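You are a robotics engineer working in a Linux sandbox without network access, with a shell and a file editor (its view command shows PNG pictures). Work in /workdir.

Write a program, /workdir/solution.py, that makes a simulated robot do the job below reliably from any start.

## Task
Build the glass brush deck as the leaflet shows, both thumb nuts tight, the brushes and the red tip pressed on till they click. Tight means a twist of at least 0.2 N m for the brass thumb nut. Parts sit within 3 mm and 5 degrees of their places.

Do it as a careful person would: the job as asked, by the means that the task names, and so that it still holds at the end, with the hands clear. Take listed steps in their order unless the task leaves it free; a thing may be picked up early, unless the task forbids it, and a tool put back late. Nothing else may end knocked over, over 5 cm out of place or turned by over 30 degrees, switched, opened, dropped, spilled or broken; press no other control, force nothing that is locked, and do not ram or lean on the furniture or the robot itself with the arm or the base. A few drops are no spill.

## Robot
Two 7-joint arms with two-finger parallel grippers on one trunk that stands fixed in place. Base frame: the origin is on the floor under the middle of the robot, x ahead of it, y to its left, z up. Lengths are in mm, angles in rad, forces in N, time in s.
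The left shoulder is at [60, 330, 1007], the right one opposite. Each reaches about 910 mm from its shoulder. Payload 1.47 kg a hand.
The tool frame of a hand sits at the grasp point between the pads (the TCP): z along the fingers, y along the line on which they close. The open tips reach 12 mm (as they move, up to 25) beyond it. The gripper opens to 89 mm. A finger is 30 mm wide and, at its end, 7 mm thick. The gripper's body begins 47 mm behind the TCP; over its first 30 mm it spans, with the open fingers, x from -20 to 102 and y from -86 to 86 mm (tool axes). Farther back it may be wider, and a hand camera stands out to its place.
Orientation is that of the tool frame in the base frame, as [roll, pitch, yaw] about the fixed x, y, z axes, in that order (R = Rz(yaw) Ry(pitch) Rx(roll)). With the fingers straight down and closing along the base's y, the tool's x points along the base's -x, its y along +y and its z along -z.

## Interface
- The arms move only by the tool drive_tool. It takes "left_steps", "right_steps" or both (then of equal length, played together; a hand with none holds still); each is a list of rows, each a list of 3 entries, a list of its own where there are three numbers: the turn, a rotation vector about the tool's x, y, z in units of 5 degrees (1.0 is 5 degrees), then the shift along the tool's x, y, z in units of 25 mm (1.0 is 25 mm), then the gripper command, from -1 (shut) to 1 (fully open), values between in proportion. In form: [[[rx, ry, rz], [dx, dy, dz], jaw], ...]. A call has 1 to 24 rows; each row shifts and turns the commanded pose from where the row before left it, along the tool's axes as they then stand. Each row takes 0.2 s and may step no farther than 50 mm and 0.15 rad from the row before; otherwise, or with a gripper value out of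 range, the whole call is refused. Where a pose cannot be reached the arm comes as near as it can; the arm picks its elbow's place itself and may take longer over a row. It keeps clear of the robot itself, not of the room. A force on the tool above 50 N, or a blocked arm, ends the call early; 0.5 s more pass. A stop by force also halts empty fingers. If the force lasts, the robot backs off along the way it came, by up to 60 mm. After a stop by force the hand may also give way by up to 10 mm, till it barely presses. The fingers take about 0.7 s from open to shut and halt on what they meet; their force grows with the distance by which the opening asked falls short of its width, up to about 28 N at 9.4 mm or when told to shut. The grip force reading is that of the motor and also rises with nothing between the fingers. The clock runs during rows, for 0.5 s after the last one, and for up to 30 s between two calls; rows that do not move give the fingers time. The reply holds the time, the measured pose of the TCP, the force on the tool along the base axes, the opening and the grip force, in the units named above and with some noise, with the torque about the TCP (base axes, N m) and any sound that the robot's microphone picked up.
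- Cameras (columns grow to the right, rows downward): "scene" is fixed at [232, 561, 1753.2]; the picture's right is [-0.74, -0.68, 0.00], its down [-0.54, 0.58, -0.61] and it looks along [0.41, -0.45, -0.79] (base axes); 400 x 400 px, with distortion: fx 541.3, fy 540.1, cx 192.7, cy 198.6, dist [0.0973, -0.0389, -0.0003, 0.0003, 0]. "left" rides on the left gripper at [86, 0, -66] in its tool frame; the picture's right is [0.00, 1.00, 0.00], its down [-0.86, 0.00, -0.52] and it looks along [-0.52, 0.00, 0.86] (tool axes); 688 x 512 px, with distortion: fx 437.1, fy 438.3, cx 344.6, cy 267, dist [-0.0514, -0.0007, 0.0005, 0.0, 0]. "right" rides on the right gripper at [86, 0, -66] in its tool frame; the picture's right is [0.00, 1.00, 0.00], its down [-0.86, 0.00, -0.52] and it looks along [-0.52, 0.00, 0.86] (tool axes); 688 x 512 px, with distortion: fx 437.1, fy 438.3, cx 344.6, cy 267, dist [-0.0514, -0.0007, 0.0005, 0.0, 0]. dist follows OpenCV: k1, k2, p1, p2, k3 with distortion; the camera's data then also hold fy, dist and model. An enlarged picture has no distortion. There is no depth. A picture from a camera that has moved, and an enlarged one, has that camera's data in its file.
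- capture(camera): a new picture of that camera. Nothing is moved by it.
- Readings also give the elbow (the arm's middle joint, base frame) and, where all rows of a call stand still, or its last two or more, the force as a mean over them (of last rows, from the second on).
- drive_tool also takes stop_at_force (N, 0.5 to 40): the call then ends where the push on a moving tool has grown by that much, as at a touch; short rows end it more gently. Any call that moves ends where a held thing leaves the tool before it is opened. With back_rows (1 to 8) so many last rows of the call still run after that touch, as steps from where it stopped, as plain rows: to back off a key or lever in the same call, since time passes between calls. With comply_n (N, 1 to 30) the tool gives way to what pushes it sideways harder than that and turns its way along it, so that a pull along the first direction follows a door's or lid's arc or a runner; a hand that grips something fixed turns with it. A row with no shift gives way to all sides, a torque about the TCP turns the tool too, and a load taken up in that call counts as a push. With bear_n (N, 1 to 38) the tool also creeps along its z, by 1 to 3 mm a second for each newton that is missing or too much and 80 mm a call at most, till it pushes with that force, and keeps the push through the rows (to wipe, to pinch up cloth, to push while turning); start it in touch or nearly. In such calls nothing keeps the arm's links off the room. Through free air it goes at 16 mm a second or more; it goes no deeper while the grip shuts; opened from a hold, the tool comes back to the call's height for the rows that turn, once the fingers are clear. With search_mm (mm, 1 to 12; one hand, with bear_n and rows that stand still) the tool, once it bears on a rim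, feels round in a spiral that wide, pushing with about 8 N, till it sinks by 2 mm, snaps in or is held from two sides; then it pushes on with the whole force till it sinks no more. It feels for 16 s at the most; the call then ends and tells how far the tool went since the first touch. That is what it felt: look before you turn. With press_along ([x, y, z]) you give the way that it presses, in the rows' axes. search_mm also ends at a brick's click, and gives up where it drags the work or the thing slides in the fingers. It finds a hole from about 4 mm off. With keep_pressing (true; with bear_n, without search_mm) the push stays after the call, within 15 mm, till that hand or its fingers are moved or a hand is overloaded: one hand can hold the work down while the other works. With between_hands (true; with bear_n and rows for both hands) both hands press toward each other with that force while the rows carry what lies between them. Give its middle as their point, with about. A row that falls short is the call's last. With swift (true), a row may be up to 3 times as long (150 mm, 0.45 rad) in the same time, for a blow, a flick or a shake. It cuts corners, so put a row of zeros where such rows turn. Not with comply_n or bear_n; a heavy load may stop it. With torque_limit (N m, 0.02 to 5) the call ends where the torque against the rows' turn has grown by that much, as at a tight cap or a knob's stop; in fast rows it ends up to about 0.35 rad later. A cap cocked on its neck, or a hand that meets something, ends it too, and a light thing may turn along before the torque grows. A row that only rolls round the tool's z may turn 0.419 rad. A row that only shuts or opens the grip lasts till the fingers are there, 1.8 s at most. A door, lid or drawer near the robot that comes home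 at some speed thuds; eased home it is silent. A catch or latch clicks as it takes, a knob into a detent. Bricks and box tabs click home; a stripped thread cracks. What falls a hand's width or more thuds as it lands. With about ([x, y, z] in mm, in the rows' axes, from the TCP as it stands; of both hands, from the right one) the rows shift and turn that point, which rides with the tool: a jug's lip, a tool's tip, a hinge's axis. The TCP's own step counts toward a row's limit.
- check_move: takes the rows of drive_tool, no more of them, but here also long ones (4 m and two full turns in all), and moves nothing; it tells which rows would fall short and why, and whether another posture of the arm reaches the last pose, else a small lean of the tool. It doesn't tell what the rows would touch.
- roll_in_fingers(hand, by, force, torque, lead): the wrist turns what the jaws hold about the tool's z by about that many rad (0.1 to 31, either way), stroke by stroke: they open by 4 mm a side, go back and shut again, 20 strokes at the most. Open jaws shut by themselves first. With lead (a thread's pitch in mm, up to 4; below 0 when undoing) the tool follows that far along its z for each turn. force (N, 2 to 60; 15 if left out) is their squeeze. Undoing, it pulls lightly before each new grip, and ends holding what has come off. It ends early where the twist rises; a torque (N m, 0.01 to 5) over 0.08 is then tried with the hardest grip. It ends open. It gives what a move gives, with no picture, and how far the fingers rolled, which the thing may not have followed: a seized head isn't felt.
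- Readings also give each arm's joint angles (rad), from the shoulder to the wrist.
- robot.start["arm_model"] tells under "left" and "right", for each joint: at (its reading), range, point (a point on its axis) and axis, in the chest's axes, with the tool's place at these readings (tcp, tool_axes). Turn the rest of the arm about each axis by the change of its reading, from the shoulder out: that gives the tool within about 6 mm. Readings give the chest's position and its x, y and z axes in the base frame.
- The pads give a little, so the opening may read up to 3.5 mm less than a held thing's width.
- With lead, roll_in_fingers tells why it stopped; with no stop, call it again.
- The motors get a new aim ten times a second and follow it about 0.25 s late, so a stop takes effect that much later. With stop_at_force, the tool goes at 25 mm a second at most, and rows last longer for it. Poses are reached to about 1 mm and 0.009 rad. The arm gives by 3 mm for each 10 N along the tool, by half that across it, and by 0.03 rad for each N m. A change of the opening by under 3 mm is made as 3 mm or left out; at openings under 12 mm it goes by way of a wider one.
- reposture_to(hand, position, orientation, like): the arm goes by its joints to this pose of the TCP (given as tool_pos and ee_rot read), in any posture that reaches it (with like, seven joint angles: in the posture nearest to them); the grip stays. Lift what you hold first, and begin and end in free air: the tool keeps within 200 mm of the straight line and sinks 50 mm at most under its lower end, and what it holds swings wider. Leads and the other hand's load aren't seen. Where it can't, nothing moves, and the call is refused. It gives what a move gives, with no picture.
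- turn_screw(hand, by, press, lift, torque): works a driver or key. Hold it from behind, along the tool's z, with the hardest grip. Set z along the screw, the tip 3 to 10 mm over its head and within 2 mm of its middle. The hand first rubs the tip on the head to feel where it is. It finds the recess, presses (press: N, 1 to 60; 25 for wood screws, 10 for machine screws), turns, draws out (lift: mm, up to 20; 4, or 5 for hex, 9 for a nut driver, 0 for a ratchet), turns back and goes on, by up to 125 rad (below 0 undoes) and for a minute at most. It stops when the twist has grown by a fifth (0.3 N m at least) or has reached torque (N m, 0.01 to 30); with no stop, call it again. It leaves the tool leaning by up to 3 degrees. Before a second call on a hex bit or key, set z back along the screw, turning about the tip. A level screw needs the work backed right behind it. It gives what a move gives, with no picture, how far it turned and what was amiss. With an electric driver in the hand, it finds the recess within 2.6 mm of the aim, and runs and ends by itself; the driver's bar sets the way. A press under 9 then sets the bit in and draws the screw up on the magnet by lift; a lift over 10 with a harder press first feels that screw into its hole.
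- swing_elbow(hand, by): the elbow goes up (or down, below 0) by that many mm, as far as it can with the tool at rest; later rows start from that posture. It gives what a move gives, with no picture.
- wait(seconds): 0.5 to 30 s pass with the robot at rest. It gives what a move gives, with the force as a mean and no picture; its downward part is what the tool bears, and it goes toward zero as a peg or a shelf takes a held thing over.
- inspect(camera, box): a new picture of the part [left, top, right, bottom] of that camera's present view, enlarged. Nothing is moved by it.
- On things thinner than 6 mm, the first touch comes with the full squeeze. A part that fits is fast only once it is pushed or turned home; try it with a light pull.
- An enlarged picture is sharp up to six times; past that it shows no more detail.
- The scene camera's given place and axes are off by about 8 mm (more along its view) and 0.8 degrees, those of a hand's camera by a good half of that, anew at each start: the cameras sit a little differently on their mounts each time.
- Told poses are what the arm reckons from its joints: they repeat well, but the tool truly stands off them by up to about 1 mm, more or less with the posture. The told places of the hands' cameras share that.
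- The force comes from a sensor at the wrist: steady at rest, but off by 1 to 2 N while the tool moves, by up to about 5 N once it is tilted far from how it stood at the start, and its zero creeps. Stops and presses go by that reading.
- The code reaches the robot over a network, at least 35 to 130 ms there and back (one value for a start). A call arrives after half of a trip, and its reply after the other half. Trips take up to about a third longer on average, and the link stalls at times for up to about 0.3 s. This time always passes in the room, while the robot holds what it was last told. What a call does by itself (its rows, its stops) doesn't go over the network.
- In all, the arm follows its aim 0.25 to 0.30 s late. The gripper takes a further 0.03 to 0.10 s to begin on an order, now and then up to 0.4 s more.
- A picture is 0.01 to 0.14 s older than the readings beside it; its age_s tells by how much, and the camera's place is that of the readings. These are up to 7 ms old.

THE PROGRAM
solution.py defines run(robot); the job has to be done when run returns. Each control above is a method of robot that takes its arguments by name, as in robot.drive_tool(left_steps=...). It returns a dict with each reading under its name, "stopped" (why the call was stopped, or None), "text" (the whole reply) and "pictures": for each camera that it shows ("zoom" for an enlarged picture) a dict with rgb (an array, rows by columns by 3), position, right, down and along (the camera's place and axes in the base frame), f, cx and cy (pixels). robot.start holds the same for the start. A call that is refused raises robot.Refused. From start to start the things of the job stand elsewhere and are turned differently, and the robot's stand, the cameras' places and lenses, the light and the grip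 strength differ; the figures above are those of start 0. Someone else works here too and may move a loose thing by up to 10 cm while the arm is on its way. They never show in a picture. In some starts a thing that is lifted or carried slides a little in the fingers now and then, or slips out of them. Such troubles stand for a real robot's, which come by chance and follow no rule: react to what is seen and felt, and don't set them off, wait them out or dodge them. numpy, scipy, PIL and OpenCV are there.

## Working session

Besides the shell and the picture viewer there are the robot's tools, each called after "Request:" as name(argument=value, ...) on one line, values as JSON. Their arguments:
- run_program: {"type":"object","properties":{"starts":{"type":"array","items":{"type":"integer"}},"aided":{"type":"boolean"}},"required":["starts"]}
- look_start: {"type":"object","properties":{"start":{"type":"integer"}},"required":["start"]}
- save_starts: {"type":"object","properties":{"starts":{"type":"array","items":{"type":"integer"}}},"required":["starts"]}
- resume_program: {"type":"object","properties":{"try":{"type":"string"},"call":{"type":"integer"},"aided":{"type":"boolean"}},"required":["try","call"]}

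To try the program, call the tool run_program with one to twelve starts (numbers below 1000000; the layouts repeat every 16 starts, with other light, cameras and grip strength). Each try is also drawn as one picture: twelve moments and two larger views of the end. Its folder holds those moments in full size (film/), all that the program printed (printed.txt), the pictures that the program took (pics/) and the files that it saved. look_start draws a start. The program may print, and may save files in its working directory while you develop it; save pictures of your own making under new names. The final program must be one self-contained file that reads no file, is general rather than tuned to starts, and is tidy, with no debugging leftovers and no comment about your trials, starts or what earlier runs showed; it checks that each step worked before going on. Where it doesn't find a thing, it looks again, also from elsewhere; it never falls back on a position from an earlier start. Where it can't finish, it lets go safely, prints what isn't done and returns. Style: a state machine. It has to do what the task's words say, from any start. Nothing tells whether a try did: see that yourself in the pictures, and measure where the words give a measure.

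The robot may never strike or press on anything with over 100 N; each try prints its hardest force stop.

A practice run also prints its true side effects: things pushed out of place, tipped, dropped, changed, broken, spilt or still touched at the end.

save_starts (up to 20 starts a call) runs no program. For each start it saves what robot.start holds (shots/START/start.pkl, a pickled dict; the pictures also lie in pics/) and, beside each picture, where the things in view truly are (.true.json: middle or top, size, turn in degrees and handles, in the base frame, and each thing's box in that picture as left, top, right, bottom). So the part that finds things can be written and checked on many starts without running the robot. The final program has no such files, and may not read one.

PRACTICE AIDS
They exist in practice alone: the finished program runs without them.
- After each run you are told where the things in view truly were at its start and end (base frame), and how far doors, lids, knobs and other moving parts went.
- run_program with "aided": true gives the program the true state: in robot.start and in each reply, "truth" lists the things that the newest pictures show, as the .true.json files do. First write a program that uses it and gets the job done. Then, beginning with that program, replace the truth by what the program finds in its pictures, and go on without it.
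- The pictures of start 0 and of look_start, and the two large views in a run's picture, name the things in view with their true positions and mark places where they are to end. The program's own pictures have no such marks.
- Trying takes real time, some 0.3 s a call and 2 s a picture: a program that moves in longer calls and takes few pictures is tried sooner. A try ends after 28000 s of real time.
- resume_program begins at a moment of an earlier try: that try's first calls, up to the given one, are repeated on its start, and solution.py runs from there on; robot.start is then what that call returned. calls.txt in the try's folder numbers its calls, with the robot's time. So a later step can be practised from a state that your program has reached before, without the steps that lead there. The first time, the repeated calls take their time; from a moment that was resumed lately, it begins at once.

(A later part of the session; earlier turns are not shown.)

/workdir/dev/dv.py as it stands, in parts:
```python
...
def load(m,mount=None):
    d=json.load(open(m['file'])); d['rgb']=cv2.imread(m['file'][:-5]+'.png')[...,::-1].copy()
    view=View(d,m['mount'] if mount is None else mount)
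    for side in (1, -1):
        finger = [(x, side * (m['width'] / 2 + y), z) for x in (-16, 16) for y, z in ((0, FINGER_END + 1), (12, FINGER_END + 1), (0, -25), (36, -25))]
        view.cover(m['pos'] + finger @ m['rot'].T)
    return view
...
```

Request:
run_program(starts=[2000,2001,2002,2003,2004,2005,2006,2007,2008,2009,2010,2011])

```text
start 2000: the program ran to its end; ended at 1104 s after 515 calls; force stops 0; side effects: none; picture: runs/086_start2000/film.png
truly, at the start (base frame, mm): brush deck case middle [731.0, -24.0, 774.0], turned -105.0 degrees; orange drive wheel middle [659.0, 280.0, 758.0], turned -94.0 degrees; white drive wheel middle [666.0, 369.0, 758.0], turned -94.0 degrees; white drive wheel middle [653.0, 191.0, 758.0], turned -94.0 degrees; white drive wheel middle [586.0, 330.0, 758.0], turned -94.0 degrees; white drive wheel middle [579.0, 242.0, 758.0], turned -94.0 degrees; deck plate middle [779.0, 271.0, 767.0], turned -94.0 degrees; tall black glass brush middle [732.0, -250.0, 814.0], turned -90.0 degrees; short blue glass brush middle [652.0, -208.0, 799.0], turned -90.0 degrees; short blue glass brush middle [653.0, -296.0, 799.0], turned -90.0 degrees; short blue glass brush middle [653.0, -384.0, 799.0], turned -90.0 degrees; short blue glass brush middle [733.0, -340.0, 799.0], turned -90.0 degrees; red brush tip middle [573.0, -296.0, 760.0], turned -90.0 degrees; brass thumb nut middle [572.0, -226.0, 756.0], turned -90.0 degrees; brass thumb nut middle [573.0, -366.0, 756.0], turned -90.0 degrees; drive wheel board middle [709.0, 276.0, 748.0], turned -94.0 degrees
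truly, at the end (base frame, mm): brush deck case middle [731.0, -24.0, 774.0], turned -105.0 degrees; orange drive wheel middle [731.0, -25.0, 768.0], turned -118.0 degrees; white drive wheel middle [680.0, -54.0, 768.0], turned -130.0 degrees; white drive wheel middle [783.0, 5.0, 768.0], turned -105.0 degrees; white drive wheel middle [701.0, 27.0, 768.0], turned -92.0 degrees; deck plate middle [731.0, -24.0, 789.0], turned -105.0 degrees; tall black glass brush middle [731.0, -24.0, 849.0], turned -72.0 degrees; short blue glass brush middle [782.0, 5.0, 834.0], turned -77.0 degrees; short blue glass brush middle [701.0, 27.0, 834.0], turned -64.0 degrees; short blue glass brush middle [680.0, -54.0, 834.0], turned -60.0 degrees; short blue glass brush middle [761.0, -76.0, 834.0], turned -66.0 degrees; red brush tip middle [731.0, -24.0, 915.0], turned -70.0 degrees; brass thumb nut middle [711.0, -100.0, 789.0], turned -122.0 degrees; brass thumb nut middle [751.0, 51.0, 789.0], turned -80.0 degrees; brush board middle [708.0, -296.0, 753.0], turned -90.0 degrees; drive wheel board middle [709.0, 276.0, 748.0], turned -94.0 degrees
white wheel, grasp: it is no longer where it was seen

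start 2001: the program ran to its end; ended at 1093 s after 506 calls; force stops 0; side effects: none; picture: runs/086_start2001/film.png
truly, at the start (base frame, mm): brush deck case middle [685.0, 16.0, 774.0], turned -73.0 degrees; orange drive wheel middle [675.0, 290.0, 758.0], turned -91.0 degrees; white drive wheel middle [677.0, 379.0, 758.0], turned -91.0 degrees; white drive wheel middle [673.0, 201.0, 758.0], turned -91.0 degrees; white drive wheel middle [599.0, 336.0, 758.0], turned -91.0 degrees; white drive wheel middle [597.0, 247.0, 758.0], turned -91.0 degrees; deck plate middle [795.0, 287.0, 767.0], turned -91.0 degrees; tall black glass brush middle [738.0, -266.0, 814.0], turned -95.0 degrees; short blue glass brush middle [662.0, -216.0, 799.0], turned -95.0 degrees; short blue glass brush middle [655.0, -304.0, 799.0], turned -95.0 degrees; short blue glass brush middle [647.0, -391.0, 799.0], turned -95.0 degrees; short blue glass brush middle [731.0, -355.0, 799.0], turned -95.0 degrees; red brush tip middle [575.0, -297.0, 760.0], turned -95.0 degrees; brass thumb nut middle [581.0, -227.0, 756.0], turned -95.0 degrees; brass thumb nut middle [569.0, -367.0, 756.0], turned -95.0 degrees; drive wheel board middle [725.0, 289.0, 748.0], turned -91.0 degrees
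truly, at the end (base frame, mm): brush deck case middle [684.0, 16.0, 774.0], turned -73.0 degrees; orange drive wheel middle [684.0, 16.0, 768.0], turned -114.0 degrees; white drive wheel middle [657.0, -36.0, 768.0], turned -128.0 degrees; white drive wheel middle [713.0, 69.0, 768.0], turned -99.0 degrees; white drive wheel middle [632.0, 44.0, 768.0], turned -107.0 degrees; deck plate middle [685.0, 16.0, 789.0], turned -73.0 degrees; tall black glass brush middle [684.0, 16.0, 849.0], turned -72.0 degrees; short blue glass brush middle [712.0, 69.0, 834.0], turned -74.0 degrees; short blue glass brush middle [632.0, 44.0, 834.0], turned -65.0 degrees; short blue glass brush middle [656.0, -36.0, 834.0], turned -63.0 degrees; short blue glass brush middle [737.0, -12.0, 834.0], turned -39.0 degrees; red brush tip middle [684.0, 16.0, 915.0], turned -72.0 degrees; brass thumb nut middle [707.0, -58.0, 789.0], turned -120.0 degrees; brass thumb nut middle [662.0, 91.0, 789.0], turned -89.0 degrees; brush board middle [709.0, -308.0, 753.0], turned -95.0 degrees; drive wheel board middle [725.0, 289.0, 748.0], turned -91.0 degrees

start 2002: the program ran to its end; ended at 1013 s after 491 calls; force stops 0; side effects: none; picture: runs/086_start2002/film.png
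truly, at the start (base frame, mm): brush deck case middle [700.0, 24.0, 774.0], turned -88.0 degrees; orange drive wheel middle [664.0, 289.0, 758.0], turned -87.0 degrees; white drive wheel middle [659.0, 378.0, 758.0], turned -87.0 degrees; white drive wheel middle [668.0, 200.0, 758.0], turned -87.0 degrees; white drive wheel middle [585.0, 330.0, 758.0], turned -87.0 degrees; white drive wheel middle [589.0, 241.0, 758.0], turned -87.0 degrees; deck plate middle [783.0, 295.0, 767.0], turned -87.0 degrees; tall black glass brush middle [731.0, -267.0, 814.0], turned -88.0 degrees; short blue glass brush middle [649.0, -227.0, 799.0], turned -88.0 degrees; short blue glass brush middle [653.0, -315.0, 799.0], turned -88.0 degrees; short blue glass brush middle [656.0, -403.0, 799.0], turned -88.0 degrees; short blue glass brush middle [734.0, -357.0, 799.0], turned -88.0 degrees; red brush tip middle [573.0, -318.0, 760.0], turned -88.0 degrees; brass thumb nut middle [570.0, -248.0, 756.0], turned -88.0 degrees; brass thumb nut middle [576.0, -388.0, 756.0], turned -88.0 degrees
truly, at the end (base frame, mm): brush deck case middle [699.0, 24.0, 774.0], turned -87.0 degrees; orange drive wheel middle [699.0, 23.0, 768.0], turned -104.0 degrees; white drive wheel middle [740.0, 68.0, 768.0], turned -95.0 degrees; white drive wheel middle [744.0, -16.0, 768.0], turned -113.0 degrees; deck plate middle [699.0, 23.0, 789.0], turned -87.0 degrees; tall black glass brush middle [699.0, 24.0, 849.0], turned -64.0 degrees; short blue glass brush middle [739.0, 68.0, 834.0], turned -68.0 degrees; short blue glass brush middle [655.0, 64.0, 834.0], turned -51.0 degrees; short blue glass brush middle [659.0, -20.0, 834.0], turned -53.0 degrees; short blue glass brush middle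 [743.0, -16.0, 834.0], turned -45.0 degrees; red brush tip middle [699.0, 24.0, 915.0], turned -45.0 degrees; brass thumb nut middle [703.0, -54.0, 789.0], turned -103.0 degrees; brass thumb nut middle [696.0, 102.0, 789.0], turned -72.0 degrees; brush board middle [708.0, -313.0, 753.0], turned -88.0 degrees; drive wheel board middle [714.0, 292.0, 748.0], turned -87.0 degrees

start 2003: the program ran to its end; ended at 1096 s after 519 calls; force stops 0; side effects: none; picture: runs/086_start2003/film.png
truly, at the start (base frame, mm): brush deck case middle [693.0, -35.0, 774.0], turned -81.0 degrees; orange drive wheel middle [663.0, 280.0, 758.0], turned -96.0 degrees; white drive wheel middle [672.0, 369.0, 758.0], turned -96.0 degrees; white drive wheel middle [654.0, 192.0, 758.0], turned -96.0 degrees; white drive wheel middle [591.0, 333.0, 758.0], turned -96.0 degrees; white drive wheel middle [582.0, 244.0, 758.0], turned -96.0 degrees; deck plate middle [782.0, 268.0, 767.0], turned -96.0 degrees; tall black glass brush middle [735.0, -263.0, 814.0], turned -95.0 degrees; short blue glass brush middle [658.0, -213.0, 799.0], turned -95.0 degrees; short blue glass brush middle [651.0, -301.0, 799.0], turned -95.0 degrees; short blue glass brush middle [644.0, -389.0, 799.0], turned -95.0 degrees; short blue glass brush middle [727.0, -352.0, 799.0], turned -95.0 degrees; red brush tip middle [572.0, -295.0, 760.0], turned -95.0 degrees; brass thumb nut middle [577.0, -225.0, 756.0], turned -95.0 degrees; brass thumb nut middle [566.0, -364.0, 756.0], turned -95.0 degrees; brush board middle [706.0, -305.0, 753.0], turned -95.0 degrees
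truly, at the end (base frame, mm): brush deck case middle [692.0, -35.0, 774.0], turned -81.0 degrees; orange drive wheel middle [693.0, -35.0, 768.0], turned -122.0 degrees; white drive wheel middle [658.0, -83.0, 768.0], turned -135.0 degrees; white drive wheel middle [645.0, 0.0, 768.0], turned -120.0 degrees; white drive wheel middle [741.0, -71.0, 768.0], turned -127.0 degrees; white drive wheel middle [728.0, 13.0, 768.0], turned -92.0 degrees; deck plate middle [692.0, -36.0, 789.0], turned -82.0 degrees; tall black glass brush middle [692.0, -35.0, 849.0], turned -76.0 degrees; short blue glass brush middle [728.0, 13.0, 834.0], turned -79.0 degrees; short blue glass brush middle [645.0, 0.0, 834.0], turned -69.0 degrees; short blue glass brush middle [657.0, -83.0, 834.0], turned -66.0 degrees; short blue glass brush middle [740.0, -70.0, 834.0], turned -47.0 degrees; red brush tip middle [692.0, -35.0, 915.0], turned -78.0 degrees; brass thumb nut middle [704.0, -112.0, 789.0], turned -124.0 degrees; brass thumb nut middle [681.0, 42.0, 789.0], turned -98.0 degrees; brush board middle [706.0, -305.0, 753.0], turned -95.0 degrees
white wheel, grasp: it is no longer where it was seen

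start 2004: the program ran to its end; ended at 1015 s after 502 calls; force stops 0; side effects: none; picture: runs/086_start2004/film.png
truly, at the start (base frame, mm): brush deck case middle [700.0, -10.0, 774.0], turned -90.0 degrees; orange drive wheel middle [656.0, 289.0, 758.0], turned -87.0 degrees; white drive wheel middle [652.0, 378.0, 758.0], turned -87.0 degrees; white drive wheel middle [660.0, 201.0, 758.0], turned -87.0 degrees; white drive wheel middle [577.0, 330.0, 758.0], turned -87.0 degrees; white drive wheel middle [581.0, 241.0, 758.0], turned -87.0 degrees; deck plate middle [776.0, 295.0, 767.0], turned -87.0 degrees; tall black glass brush middle [730.0, -266.0, 814.0], turned -93.0 degrees; short blue glass brush middle [652.0, -218.0, 799.0], turned -93.0 degrees; short blue glass brush middle [647.0, -306.0, 799.0], turned -93.0 degrees; short blue glass brush middle [643.0, -394.0, 799.0], turned -93.0 degrees; short blue glass brush middle [725.0, -355.0, 799.0], turned -93.0 degrees; red brush tip middle [568.0, -302.0, 760.0], turned -93.0 degrees; brass thumb nut middle [571.0, -232.0, 756.0], turned -93.0 degrees; brass thumb nut middle [564.0, -372.0, 756.0], turned -93.0 degrees; brush board middle [703.0, -309.0, 753.0], turned -93.0 degrees
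truly, at the end (base frame, mm): brush deck case middle [700.0, -11.0, 774.0], turned -91.0 degrees; orange drive wheel middle [700.0, -11.0, 768.0], turned -111.0 degrees; white drive wheel middle [742.0, 31.0, 768.0], turned -82.0 degrees; deck plate middle [699.0, -10.0, 789.0], turned -90.0 degrees; tall black glass brush middle [700.0, -11.0, 849.0], turned -72.0 degrees; short blue glass brush middle [742.0, 31.0, 834.0], turned -76.0 degrees; short blue glass brush middle [658.0, 32.0, 834.0], turned -65.0 degrees; short blue glass brush middle [657.0, -52.0, 834.0], turned -61.0 degrees; short blue glass brush middle [741.0, -53.0, 834.0], turned -53.0 degrees; red brush tip middle [700.0, -11.0, 915.0], turned -70.0 degrees; brass thumb nut middle [699.0, -89.0, 789.0], turned -130.0 degrees; brass thumb nut middle [700.0, 67.0, 789.0], turned -88.0 degrees; brush board middle [702.0, -309.0, 753.0], turned -93.0 degrees; drive wheel board middle [706.0, 292.0, 748.0], turned -87.0 degrees
white wheel, grasp: it is no longer where it was seen

start 2005: the program ran to its end; ended at 995 s after 473 calls; force stops 0; side effects: none; picture: runs/086_start2005/film.png
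truly, at the start (base frame, mm): brush deck case middle [670.0, -7.0, 774.0], turned -69.0 degrees; orange drive wheel middle [669.0, 294.0, 758.0], turned -87.0 degrees; white drive wheel middle [665.0, 383.0, 758.0], turned -87.0 degrees; white drive wheel middle [673.0, 205.0, 758.0], turned -87.0 degrees; white drive wheel middle [590.0, 335.0, 758.0], turned -87.0 degrees; white drive wheel middle [594.0, 246.0, 758.0], turned -87.0 degrees; deck plate middle [789.0, 300.0, 767.0], turned -87.0 degrees; tall black glass brush middle [726.0, -266.0, 814.0], turned -86.0 degrees; short blue glass brush middle [643.0, -228.0, 799.0], turned -86.0 degrees; short blue glass brush middle [649.0, -316.0, 799.0], turned -86.0 degrees; short blue glass brush middle [654.0, -404.0, 799.0], turned -86.0 degrees; short blue glass brush middle [731.0, -356.0, 799.0], turned -86.0 degrees; red brush tip middle [569.0, -321.0, 760.0], turned -86.0 degrees; brass thumb nut middle [565.0, -251.0, 756.0], turned -86.0 degrees; brass thumb nut middle [573.0, -391.0, 756.0], turned -86.0 degrees
truly, at the end (base frame, mm): brush deck case middle [669.0, -7.0, 774.0], turned -69.0 degrees; orange drive wheel middle [670.0, -7.0, 768.0], turned -113.0 degrees; white drive wheel middle [646.0, -62.0, 768.0], turned -126.0 degrees; white drive wheel middle [693.0, 46.0, 768.0], turned -99.0 degrees; white drive wheel middle [724.0, -32.0, 768.0], turned -116.0 degrees; white drive wheel middle [615.0, 16.0, 768.0], turned -107.0 degrees; deck plate middle [670.0, -7.0, 789.0], turned -69.0 degrees; tall black glass brush middle [669.0, -7.0, 849.0], turned -64.0 degrees; short blue glass brush middle [693.0, 47.0, 834.0], turned -66.0 degrees; short blue glass brush middle [646.0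, -62.0, 834.0], turned -54.0 degrees; short blue glass brush middle [724.0, -31.0, 834.0], turned -71.0 degrees; red brush tip middle [669.0, -7.0, 915.0], turned -60.0 degrees; brass thumb nut middle [698.0, -80.0, 789.0], turned -105.0 degrees; brass thumb nut middle [641.0, 65.0, 789.0], turned -74.0 degrees; brush board middle [704.0, -313.0, 753.0], turned -86.0 degrees; drive wheel board middle [719.0, 296.0, 748.0], turned -87.0 degrees

start 2006: the program ran to its end; ended at 1038 s after 482 calls; force stops 0; side effects: none; picture: runs/086_start2006/film.png
truly, at the start (base frame, mm): brush deck case middle [709.0, 14.0, 774.0], turned -106.0 degrees; orange drive wheel middle [659.0, 298.0, 758.0], turned -92.0 degrees; white drive wheel middle [661.0, 387.0, 758.0], turned -92.0 degrees; white drive wheel middle [656.0, 209.0, 758.0], turned -92.0 degrees; white drive wheel middle [583.0, 345.0, 758.0], turned -92.0 degrees; white drive wheel middle [580.0, 256.0, 758.0], turned -92.0 degrees; deck plate middle [779.0, 295.0, 767.0], turned -92.0 degrees; tall black glass brush middle [729.0, -254.0, 814.0], turned -93.0 degrees; short blue glass brush middle [652.0, -207.0, 799.0], turned -93.0 degrees; short blue glass brush middle [647.0, -295.0, 799.0], turned -93.0 degrees; short blue glass brush middle [643.0, -383.0, 799.0], turned -93.0 degrees; short blue glass brush middle [725.0, -344.0, 799.0], turned -93.0 degrees; red brush tip middle [567.0, -291.0, 760.0], turned -93.0 degrees; brass thumb nut middle [571.0, -221.0, 756.0], turned -93.0 degrees; brass thumb nut middle [564.0, -361.0, 756.0], turned -93.0 degrees; drive wheel board middle [709.0, 297.0, 748.0], turned -92.0 degrees
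truly, at the end (base frame, mm): brush deck case middle [708.0, 14.0, 774.0], turned -106.0 degrees; orange drive wheel middle [708.0, 13.0, 768.0], turned -114.0 degrees; white drive wheel middle [760.0, 43.0, 768.0], turned -102.0 degrees; white drive wheel middle [679.0, 65.0, 768.0], turned -104.0 degrees; deck plate middle [709.0, 14.0, 789.0], turned -106.0 degrees; tall black glass brush middle [708.0, 14.0, 849.0], turned -72.0 degrees; short blue glass brush middle [760.0, 43.0, 834.0], turned -76.0 degrees; short blue glass brush middle [679.0, 66.0, 834.0], turned -64.0 degrees; short blue glass brush middle [656.0, -15.0, 834.0], turned -59.0 degrees; short blue glass brush middle [737.0, -38.0, 834.0], turned -68.0 degrees; red brush tip middle [708.0, 14.0, 915.0], turned -70.0 degrees; brass thumb nut middle [687.0, -61.0, 789.0], turned -117.0 degrees; brass thumb nut middle [730.0, 89.0, 789.0], turned -89.0 degrees; brush board middle [702.0, -298.0, 753.0], turned -93.0 degrees; drive wheel board middle [709.0, 297.0, 748.0], turned -92.0 degrees

start 2007: the program ran to its end; ended at 1083 s after 509 calls; force stops 0; side effects: none; picture: runs/086_start2007/film.png
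truly, at the start (base frame, mm): brush deck case middle [704.0, -23.0, 774.0], turned -93.0 degrees; orange drive wheel middle [669.0, 289.0, 758.0], turned -87.0 degrees; white drive wheel middle [665.0, 378.0, 758.0], turned -87.0 degrees; white drive wheel middle [674.0, 200.0, 758.0], turned -87.0 degrees; white drive wheel middle [590.0, 330.0, 758.0], turned -87.0 degrees; white drive wheel middle [594.0, 241.0, 758.0], turned -87.0 degrees; deck plate middle [789.0, 295.0, 767.0], turned -87.0 degrees; tall black glass brush middle [730.0, -267.0, 814.0], turned -88.0 degrees; short blue glass brush middle [648.0, -227.0, 799.0], turned -88.0 degrees; short blue glass brush middle [652.0, -315.0, 799.0], turned -88.0 degrees; short blue glass brush middle [655.0, -403.0, 799.0], turned -88.0 degrees; short blue glass brush middle [733.0, -357.0, 799.0], turned -88.0 degrees; red brush tip middle [572.0, -318.0, 760.0], turned -88.0 degrees; brass thumb nut middle [569.0, -248.0, 756.0], turned -88.0 degrees; brass thumb nut middle [574.0, -388.0, 756.0], turned -88.0 degrees
truly, at the end (base frame, mm): brush deck case middle [703.0, -23.0, 774.0], turned -93.0 degrees; orange drive wheel middle [703.0, -23.0, 768.0], turned -112.0 degrees; white drive wheel middle [659.0, -63.0, 768.0], turned -125.0 degrees; white drive wheel middle [748.0, 17.0, 768.0], turned -98.0 degrees; deck plate middle [704.0, -24.0, 789.0], turned -93.0 degrees; tall black glass brush middle [703.0, -23.0, 849.0], turned -68.0 degrees; short blue glass brush middle [747.0, 17.0, 834.0], turned -72.0 degrees; short blue glass brush middle [663.0, 21.0, 834.0], turned -59.0 degrees; short blue glass brush middle [659.0, -63.0, 834.0], turned -56.0 degrees; short blue glass brush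 middle [743.0, -67.0, 834.0], turned -50.0 degrees; red brush tip middle [703.0, -23.0, 915.0], turned -63.0 degrees; brass thumb nut middle [699.0, -101.0, 789.0], turned -108.0 degrees; brass thumb nut middle [707.0, 55.0, 789.0], turned -81.0 degrees; brush board middle [707.0, -313.0, 753.0], turned -88.0 degrees; drive wheel board middle [719.0, 292.0, 748.0], turned -87.0 degrees
white wheel, grasp: it is no longer where it was seen

start 2008: the program ran to its end; ended at 1021 s after 485 calls; force stops 0; side effects: none; picture: runs/086_start2008/film.png
truly, at the start (base frame, mm): brush deck case middle [720.0, -17.0, 774.0], turned -82.0 degrees; orange drive wheel middle [657.0, 286.0, 758.0], turned -87.0 degrees; white drive wheel middle [652.0, 375.0, 758.0], turned -87.0 degrees; white drive wheel middle [663.0, 197.0, 758.0], turned -87.0 degrees; white drive wheel middle [578.0, 326.0, 758.0], turned -87.0 degrees; white drive wheel middle [583.0, 237.0, 758.0], turned -87.0 degrees; deck plate middle [777.0, 293.0, 767.0], turned -87.0 degrees; tall black glass brush middle [736.0, -256.0, 814.0], turned -94.0 degrees; short blue glass brush middle [658.0, -208.0, 799.0], turned -94.0 degrees; short blue glass brush middle [653.0, -296.0, 799.0], turned -94.0 degrees; short blue glass brush middle [647.0, -383.0, 799.0], turned -94.0 degrees; short blue glass brush middle [730.0, -345.0, 799.0], turned -94.0 degrees; red brush tip middle [573.0, -291.0, 760.0], turned -94.0 degrees; brass thumb nut middle [578.0, -221.0, 756.0], turned -94.0 degrees; brass thumb nut middle [569.0, -360.0, 756.0], turned -94.0 degrees; brush board middle [708.0, -299.0, 753.0], turned -94.0 degrees
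truly, at the end (base frame, mm): brush deck case middle [719.0, -17.0, 774.0], turned -82.0 degrees; orange drive wheel middle [719.0, -17.0, 768.0], turned -110.0 degrees; white drive wheel middle [684.0, -65.0, 768.0], turned -124.0 degrees; white drive wheel middle [755.0, 31.0, 768.0], turned -96.0 degrees; white drive wheel middle [767.0, -52.0, 768.0], turned -115.0 degrees; white drive wheel middle [672.0, 19.0, 768.0], turned -102.0 degrees; deck plate middle [720.0, -17.0, 789.0], turned -82.0 degrees; tall black glass brush middle [719.0, -17.0, 849.0], turned -75.0 degrees; short blue glass brush middle [754.0, 31.0, 834.0], turned -78.0 degrees; short blue glass brush middle [671.0, 19.0, 834.0], turned -68.0 degrees; short blue glass brush middle [683.0, -64.0, 834.0], turned -65.0 degrees; short blue glass brush middle [766.0, -53.0, 834.0], turned -47.0 degrees; red brush tip middle [719.0, -17.0, 915.0], turned -74.0 degrees; brass thumb nut middle [730.0, -94.0, 789.0], turned -125.0 degrees; brass thumb nut middle [708.0, 60.0, 789.0], turned -91.0 degrees; brush board middle [707.0, -300.0, 753.0], turned -94.0 degrees

start 2009: the program ran to its end; ended at 1087 s after 522 calls; force stops 0; side effects: none; picture: runs/086_start2009/film.png
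truly, at the start (base frame, mm): brush deck case middle [712.0, -47.0, 774.0], turned -96.0 degrees; orange drive wheel middle [663.0, 293.0, 758.0], turned -92.0 degrees; white drive wheel middle [666.0, 382.0, 758.0], turned -92.0 degrees; white drive wheel middle [661.0, 204.0, 758.0], turned -92.0 degrees; white drive wheel middle [588.0, 340.0, 758.0], turned -92.0 degrees; white drive wheel middle [585.0, 251.0, 758.0], turned -92.0 degrees; deck plate middle [783.0, 289.0, 767.0], turned -92.0 degrees; tall black glass brush middle [729.0, -264.0, 814.0], turned -87.0 degrees; short blue glass brush middle [647.0, -225.0, 799.0], turned -87.0 degrees; short blue glass brush middle [651.0, -313.0, 799.0], turned -87.0 degrees; short blue glass brush middle [655.0, -401.0, 799.0], turned -87.0 degrees; short blue glass brush middle [733.0, -354.0, 799.0], turned -87.0 degrees; red brush tip middle [571.0, -317.0, 760.0], turned -87.0 degrees; brass thumb nut middle [568.0, -247.0, 756.0], turned -87.0 degrees; brass thumb nut middle [574.0, -386.0, 756.0], turned -87.0 degrees; drive wheel board middle [713.0, 291.0, 748.0], turned -92.0 degrees
truly, at the end (base frame, mm): brush deck case middle [712.0, -47.0, 774.0], turned -96.0 degrees; orange drive wheel middle [712.0, -47.0, 768.0], turned 158.0 degrees; white drive wheel middle [665.0, -85.0, 768.0], turned -131.0 degrees; white drive wheel middle [758.0, -10.0, 768.0], turned -105.0 degrees; white drive wheel middle [749.0, -93.0, 768.0], turned -124.0 degrees; white drive wheel middle [675.0, -1.0, 768.0], turned -111.0 degrees; deck plate middle [713.0, -47.0, 789.0], turned -96.0 degrees; tall black glass brush middle [712.0, -47.0, 849.0], turned -70.0 degrees; short blue glass brush middle [758.0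, -10.0, 834.0], turned -74.0 degrees; short blue glass brush middle [674.0, -1.0, 834.0], turned -61.0 degrees; short blue glass brush middle [665.0, -84.0, 834.0], turned -58.0 degrees; short blue glass brush middle [749.0, -93.0, 834.0], turned -53.0 degrees; red brush tip middle [712.0, -47.0, 915.0], turned -66.0 degrees; brass thumb nut middle [703.0, -125.0, 789.0], turned -110.0 degrees; brass thumb nut middle [720.0, 30.0, 789.0], turned -91.0 degrees; brush board middle [706.0, -311.0, 753.0], turned -87.0 degrees
orange wheel, grasp: it is no longer where it was seen

start 2010: the program ran to its end; ended at 1037 s after 485 calls; force stops 0; side effects: none; picture: runs/086_start2010/film.png
truly, at the start (base frame, mm): brush deck case middle [725.0, -14.0, 774.0], turned -83.0 degrees; orange drive wheel middle [660.0, 295.0, 758.0], turned -93.0 degrees; white drive wheel middle [665.0, 384.0, 758.0], turned -93.0 degrees; white drive wheel middle [655.0, 206.0, 758.0], turned -93.0 degrees; white drive wheel middle [586.0, 344.0, 758.0], turned -93.0 degrees; white drive wheel middle [581.0, 255.0, 758.0], turned -93.0 degrees; deck plate middle [780.0, 288.0, 767.0], turned -93.0 degrees; tall black glass brush middle [724.0, -250.0, 814.0], turned -89.0 degrees; short blue glass brush middle [643.0, -208.0, 799.0], turned -89.0 degrees; short blue glass brush middle [644.0, -296.0, 799.0], turned -89.0 degrees; short blue glass brush middle [645.0, -384.0, 799.0], turned -89.0 degrees; short blue glass brush middle [725.0, -340.0, 799.0], turned -89.0 degrees; red brush tip middle [564.0, -297.0, 760.0], turned -89.0 degrees; brass thumb nut middle [563.0, -227.0, 756.0], turned -89.0 degrees; brass thumb nut middle [565.0, -367.0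, 756.0], turned -89.0 degrees; brush board middle [699.0, -295.0, 753.0], turned -89.0 degrees
truly, at the end (base frame, mm): brush deck case middle [724.0, -14.0, 774.0], turned -83.0 degrees; orange drive wheel middle [725.0, -14.0, 768.0], turned -118.0 degrees; white drive wheel middle [688.0, -61.0, 768.0], turned -131.0 degrees; white drive wheel middle [761.0, 34.0, 768.0], turned -104.0 degrees; white drive wheel middle [771.0, -50.0, 768.0], turned -123.0 degrees; white drive wheel middle [677.0, 22.0, 768.0], turned -111.0 degrees; deck plate middle [723.0, -14.0, 789.0], turned -83.0 degrees; tall black glass brush middle [724.0, -14.0, 849.0], turned -71.0 degrees; short blue glass brush middle [760.0, 33.0, 834.0], turned -74.0 degrees; short blue glass brush middle [677.0, 23.0, 834.0], turned -63.0 degrees; short blue glass brush middle [688.0, -61.0, 834.0], turned -60.0 degrees; short blue glass brush middle [771.0, -50.0, 834.0], turned -44.0 degrees; red brush tip middle [724.0, -14.0, 915.0], turned -68.0 degrees; brass thumb nut middle [734.0, -91.0, 789.0], turned -110.0 degrees; brass thumb nut middle [714.0, 64.0, 789.0], turned -88.0 degrees; brush board middle [699.0, -295.0, 753.0], turned -89.0 degrees

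start 2011: the program ran to its end; ended at 1020 s after 490 calls; force stops 0; side effects: none; picture: runs/086_start2011/film.png
truly, at the start (base frame, mm): brush deck case middle [686.0, -16.0, 774.0], turned -122.0 degrees; orange drive wheel middle [660.0, 293.0, 758.0], turned -88.0 degrees; white drive wheel middle [656.0, 382.0, 758.0], turned -88.0 degrees; white drive wheel middle [664.0, 204.0, 758.0], turned -88.0 degrees; white drive wheel middle [581.0, 334.0, 758.0], turned -88.0 degrees; white drive wheel middle [585.0, 245.0, 758.0], turned -88.0 degrees; deck plate middle [780.0, 298.0, 767.0], turned -88.0 degrees; tall black glass brush middle [723.0, -271.0, 814.0], turned -91.0 degrees; short blue glass brush middle [644.0, -227.0, 799.0], turned -91.0 degrees; short blue glass brush middle [643.0, -315.0, 799.0], turned -91.0 degrees; short blue glass brush middle [641.0, -403.0, 799.0], turned -91.0 degrees; short blue glass brush middle [722.0, -361.0, 799.0], turned -91.0 degrees; red brush tip middle [563.0, -313.0, 760.0], turned -91.0 degrees; brass thumb nut middle [564.0, -243.0, 756.0], turned -91.0 degrees; brass thumb nut middle [562.0, -383.0, 756.0], turned -91.0 degrees; drive wheel board middle [710.0, 295.0, 748.0], turned -88.0 degrees
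truly, at the end (base frame, mm): brush deck case middle [685.0, -16.0, 774.0], turned -122.0 degrees; orange drive wheel middle [686.0, -16.0, 768.0], turned -113.0 degrees; white drive wheel middle [743.0, -3.0, 768.0], turned -101.0 degrees; white drive wheel middle [672.0, 41.0, 768.0], turned -103.0 degrees; deck plate middle [685.0, -17.0, 789.0], turned -122.0 degrees; tall black glass brush middle [685.0, -16.0, 849.0], turned -70.0 degrees; short blue glass brush middle [743.0, -3.0, 834.0], turned -76.0 degrees; short blue glass brush middle [672.0, 42.0, 834.0], turned -72.0 degrees; short blue glass brush middle [627.0, -30.0, 834.0], turned -56.0 degrees; short blue glass brush middle [698.0, -74.0, 834.0], turned -66.0 degrees; red brush tip middle [685.0, -16.0, 915.0], turned -66.0 degrees; brass thumb nut middle [644.0, -82.0, 789.0], turned -110.0 degrees; brass thumb nut middle [727.0, 50.0, 789.0], turned -97.0 degrees; brush board middle [698.0, -316.0, 753.0], turned -91.0 degrees; drive wheel board middle [710.0, 295.0, 748.0], turned -88.0 degrees
```

```bash
cd /workdir; python3 - <<'E'
from PIL import Image, ImageDraw
import glob, json, numpy as np
W=Image.new('RGB',(344*4,256*3)); V=Image.new('RGB',(344*4,256*3))
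for i,s in enumerate(range(2000,2012)):
    fs=sorted(glob.glob(f'runs/086_start{s}/pics/*.png'))
    m=Image.open(fs[-1]).convert('RGB').resize((344,256),Image.LANCZOS); ImageDraw.Draw(m).text((4,4),str(s),fill=(255,255,0)); W.paste(m,((i%4)*344,(i//4)*256))
    # first left picture over the plate's board after the wheels: take the one before it
    seq=[(f,json.load(open(f[:-4]+'.json'))['position']) for f in fs if 'left' in f and not f.split('/')[-1].startswith('000')]
    pick=None
    for k,(f,p) in enumerate(seq):
        if k>30 and p[0]>740 and p[1]>190 and abs(seq[k-1][1][1])<130: pick=seq[k-1][0]; break
    m=Image.open(pick).convert('RGB').resize((344,256),Image.LANCZOS); ImageDraw.Draw(m).text((4,4),str(s)+' '+pick[-12:],fill=(255,255,0)); V.paste(m,((i%4)*344,(i//4)*256))
W.save('/tmp/ends.png'); V.save('/tmp/wheels.png')
E
md5sum solution.py runs/086_start2000/solution.py
```

```text
a98af1cec18b298ea0ab5b0ef5ba34dd  solution.py
a98af1cec18b298ea0ab5b0ef5ba34dd  runs/086_start2000/solution.py
```

View /tmp/ends.png

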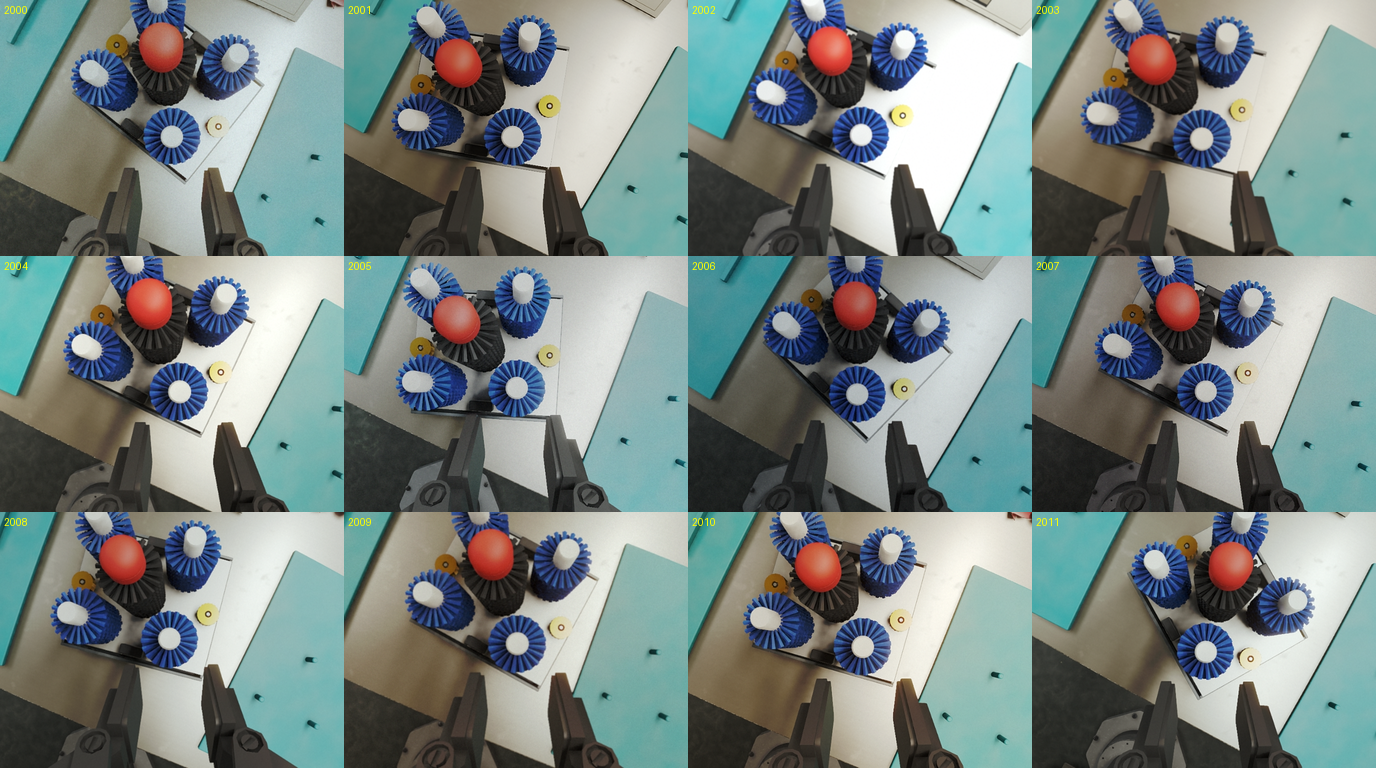

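View /tmp/wheels.png

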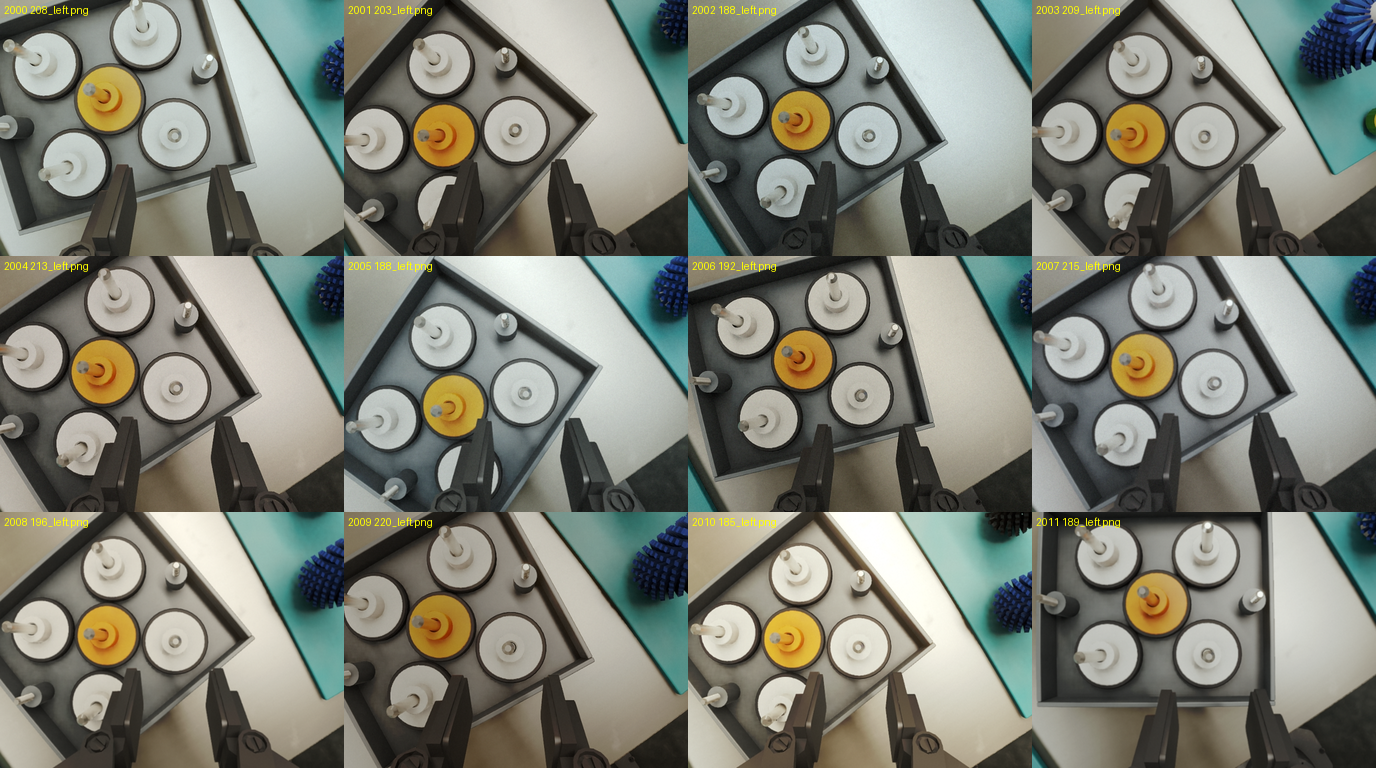

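View /workdir/runs/086_start2005/film.png

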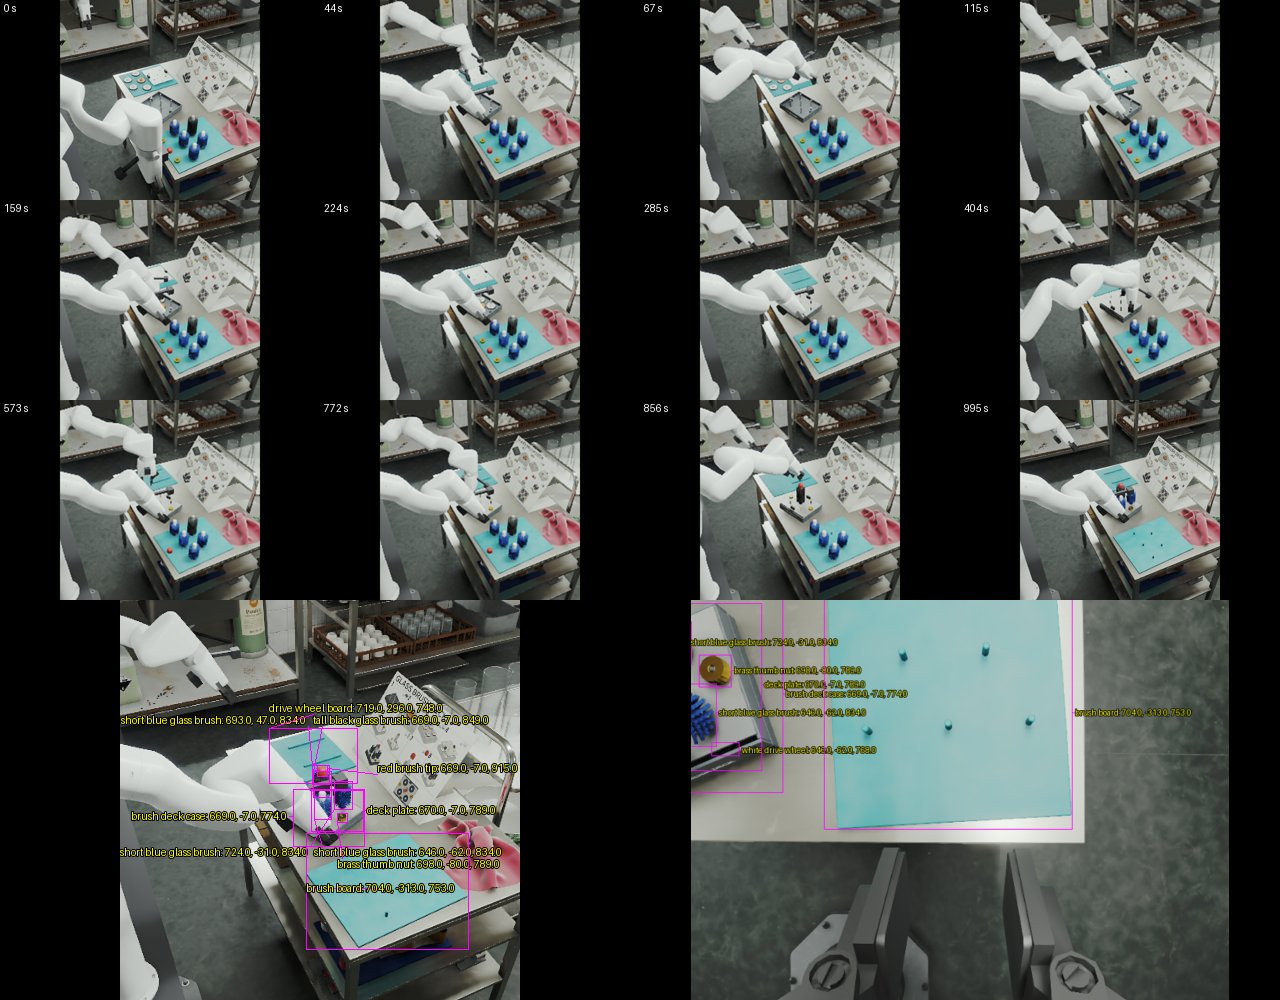

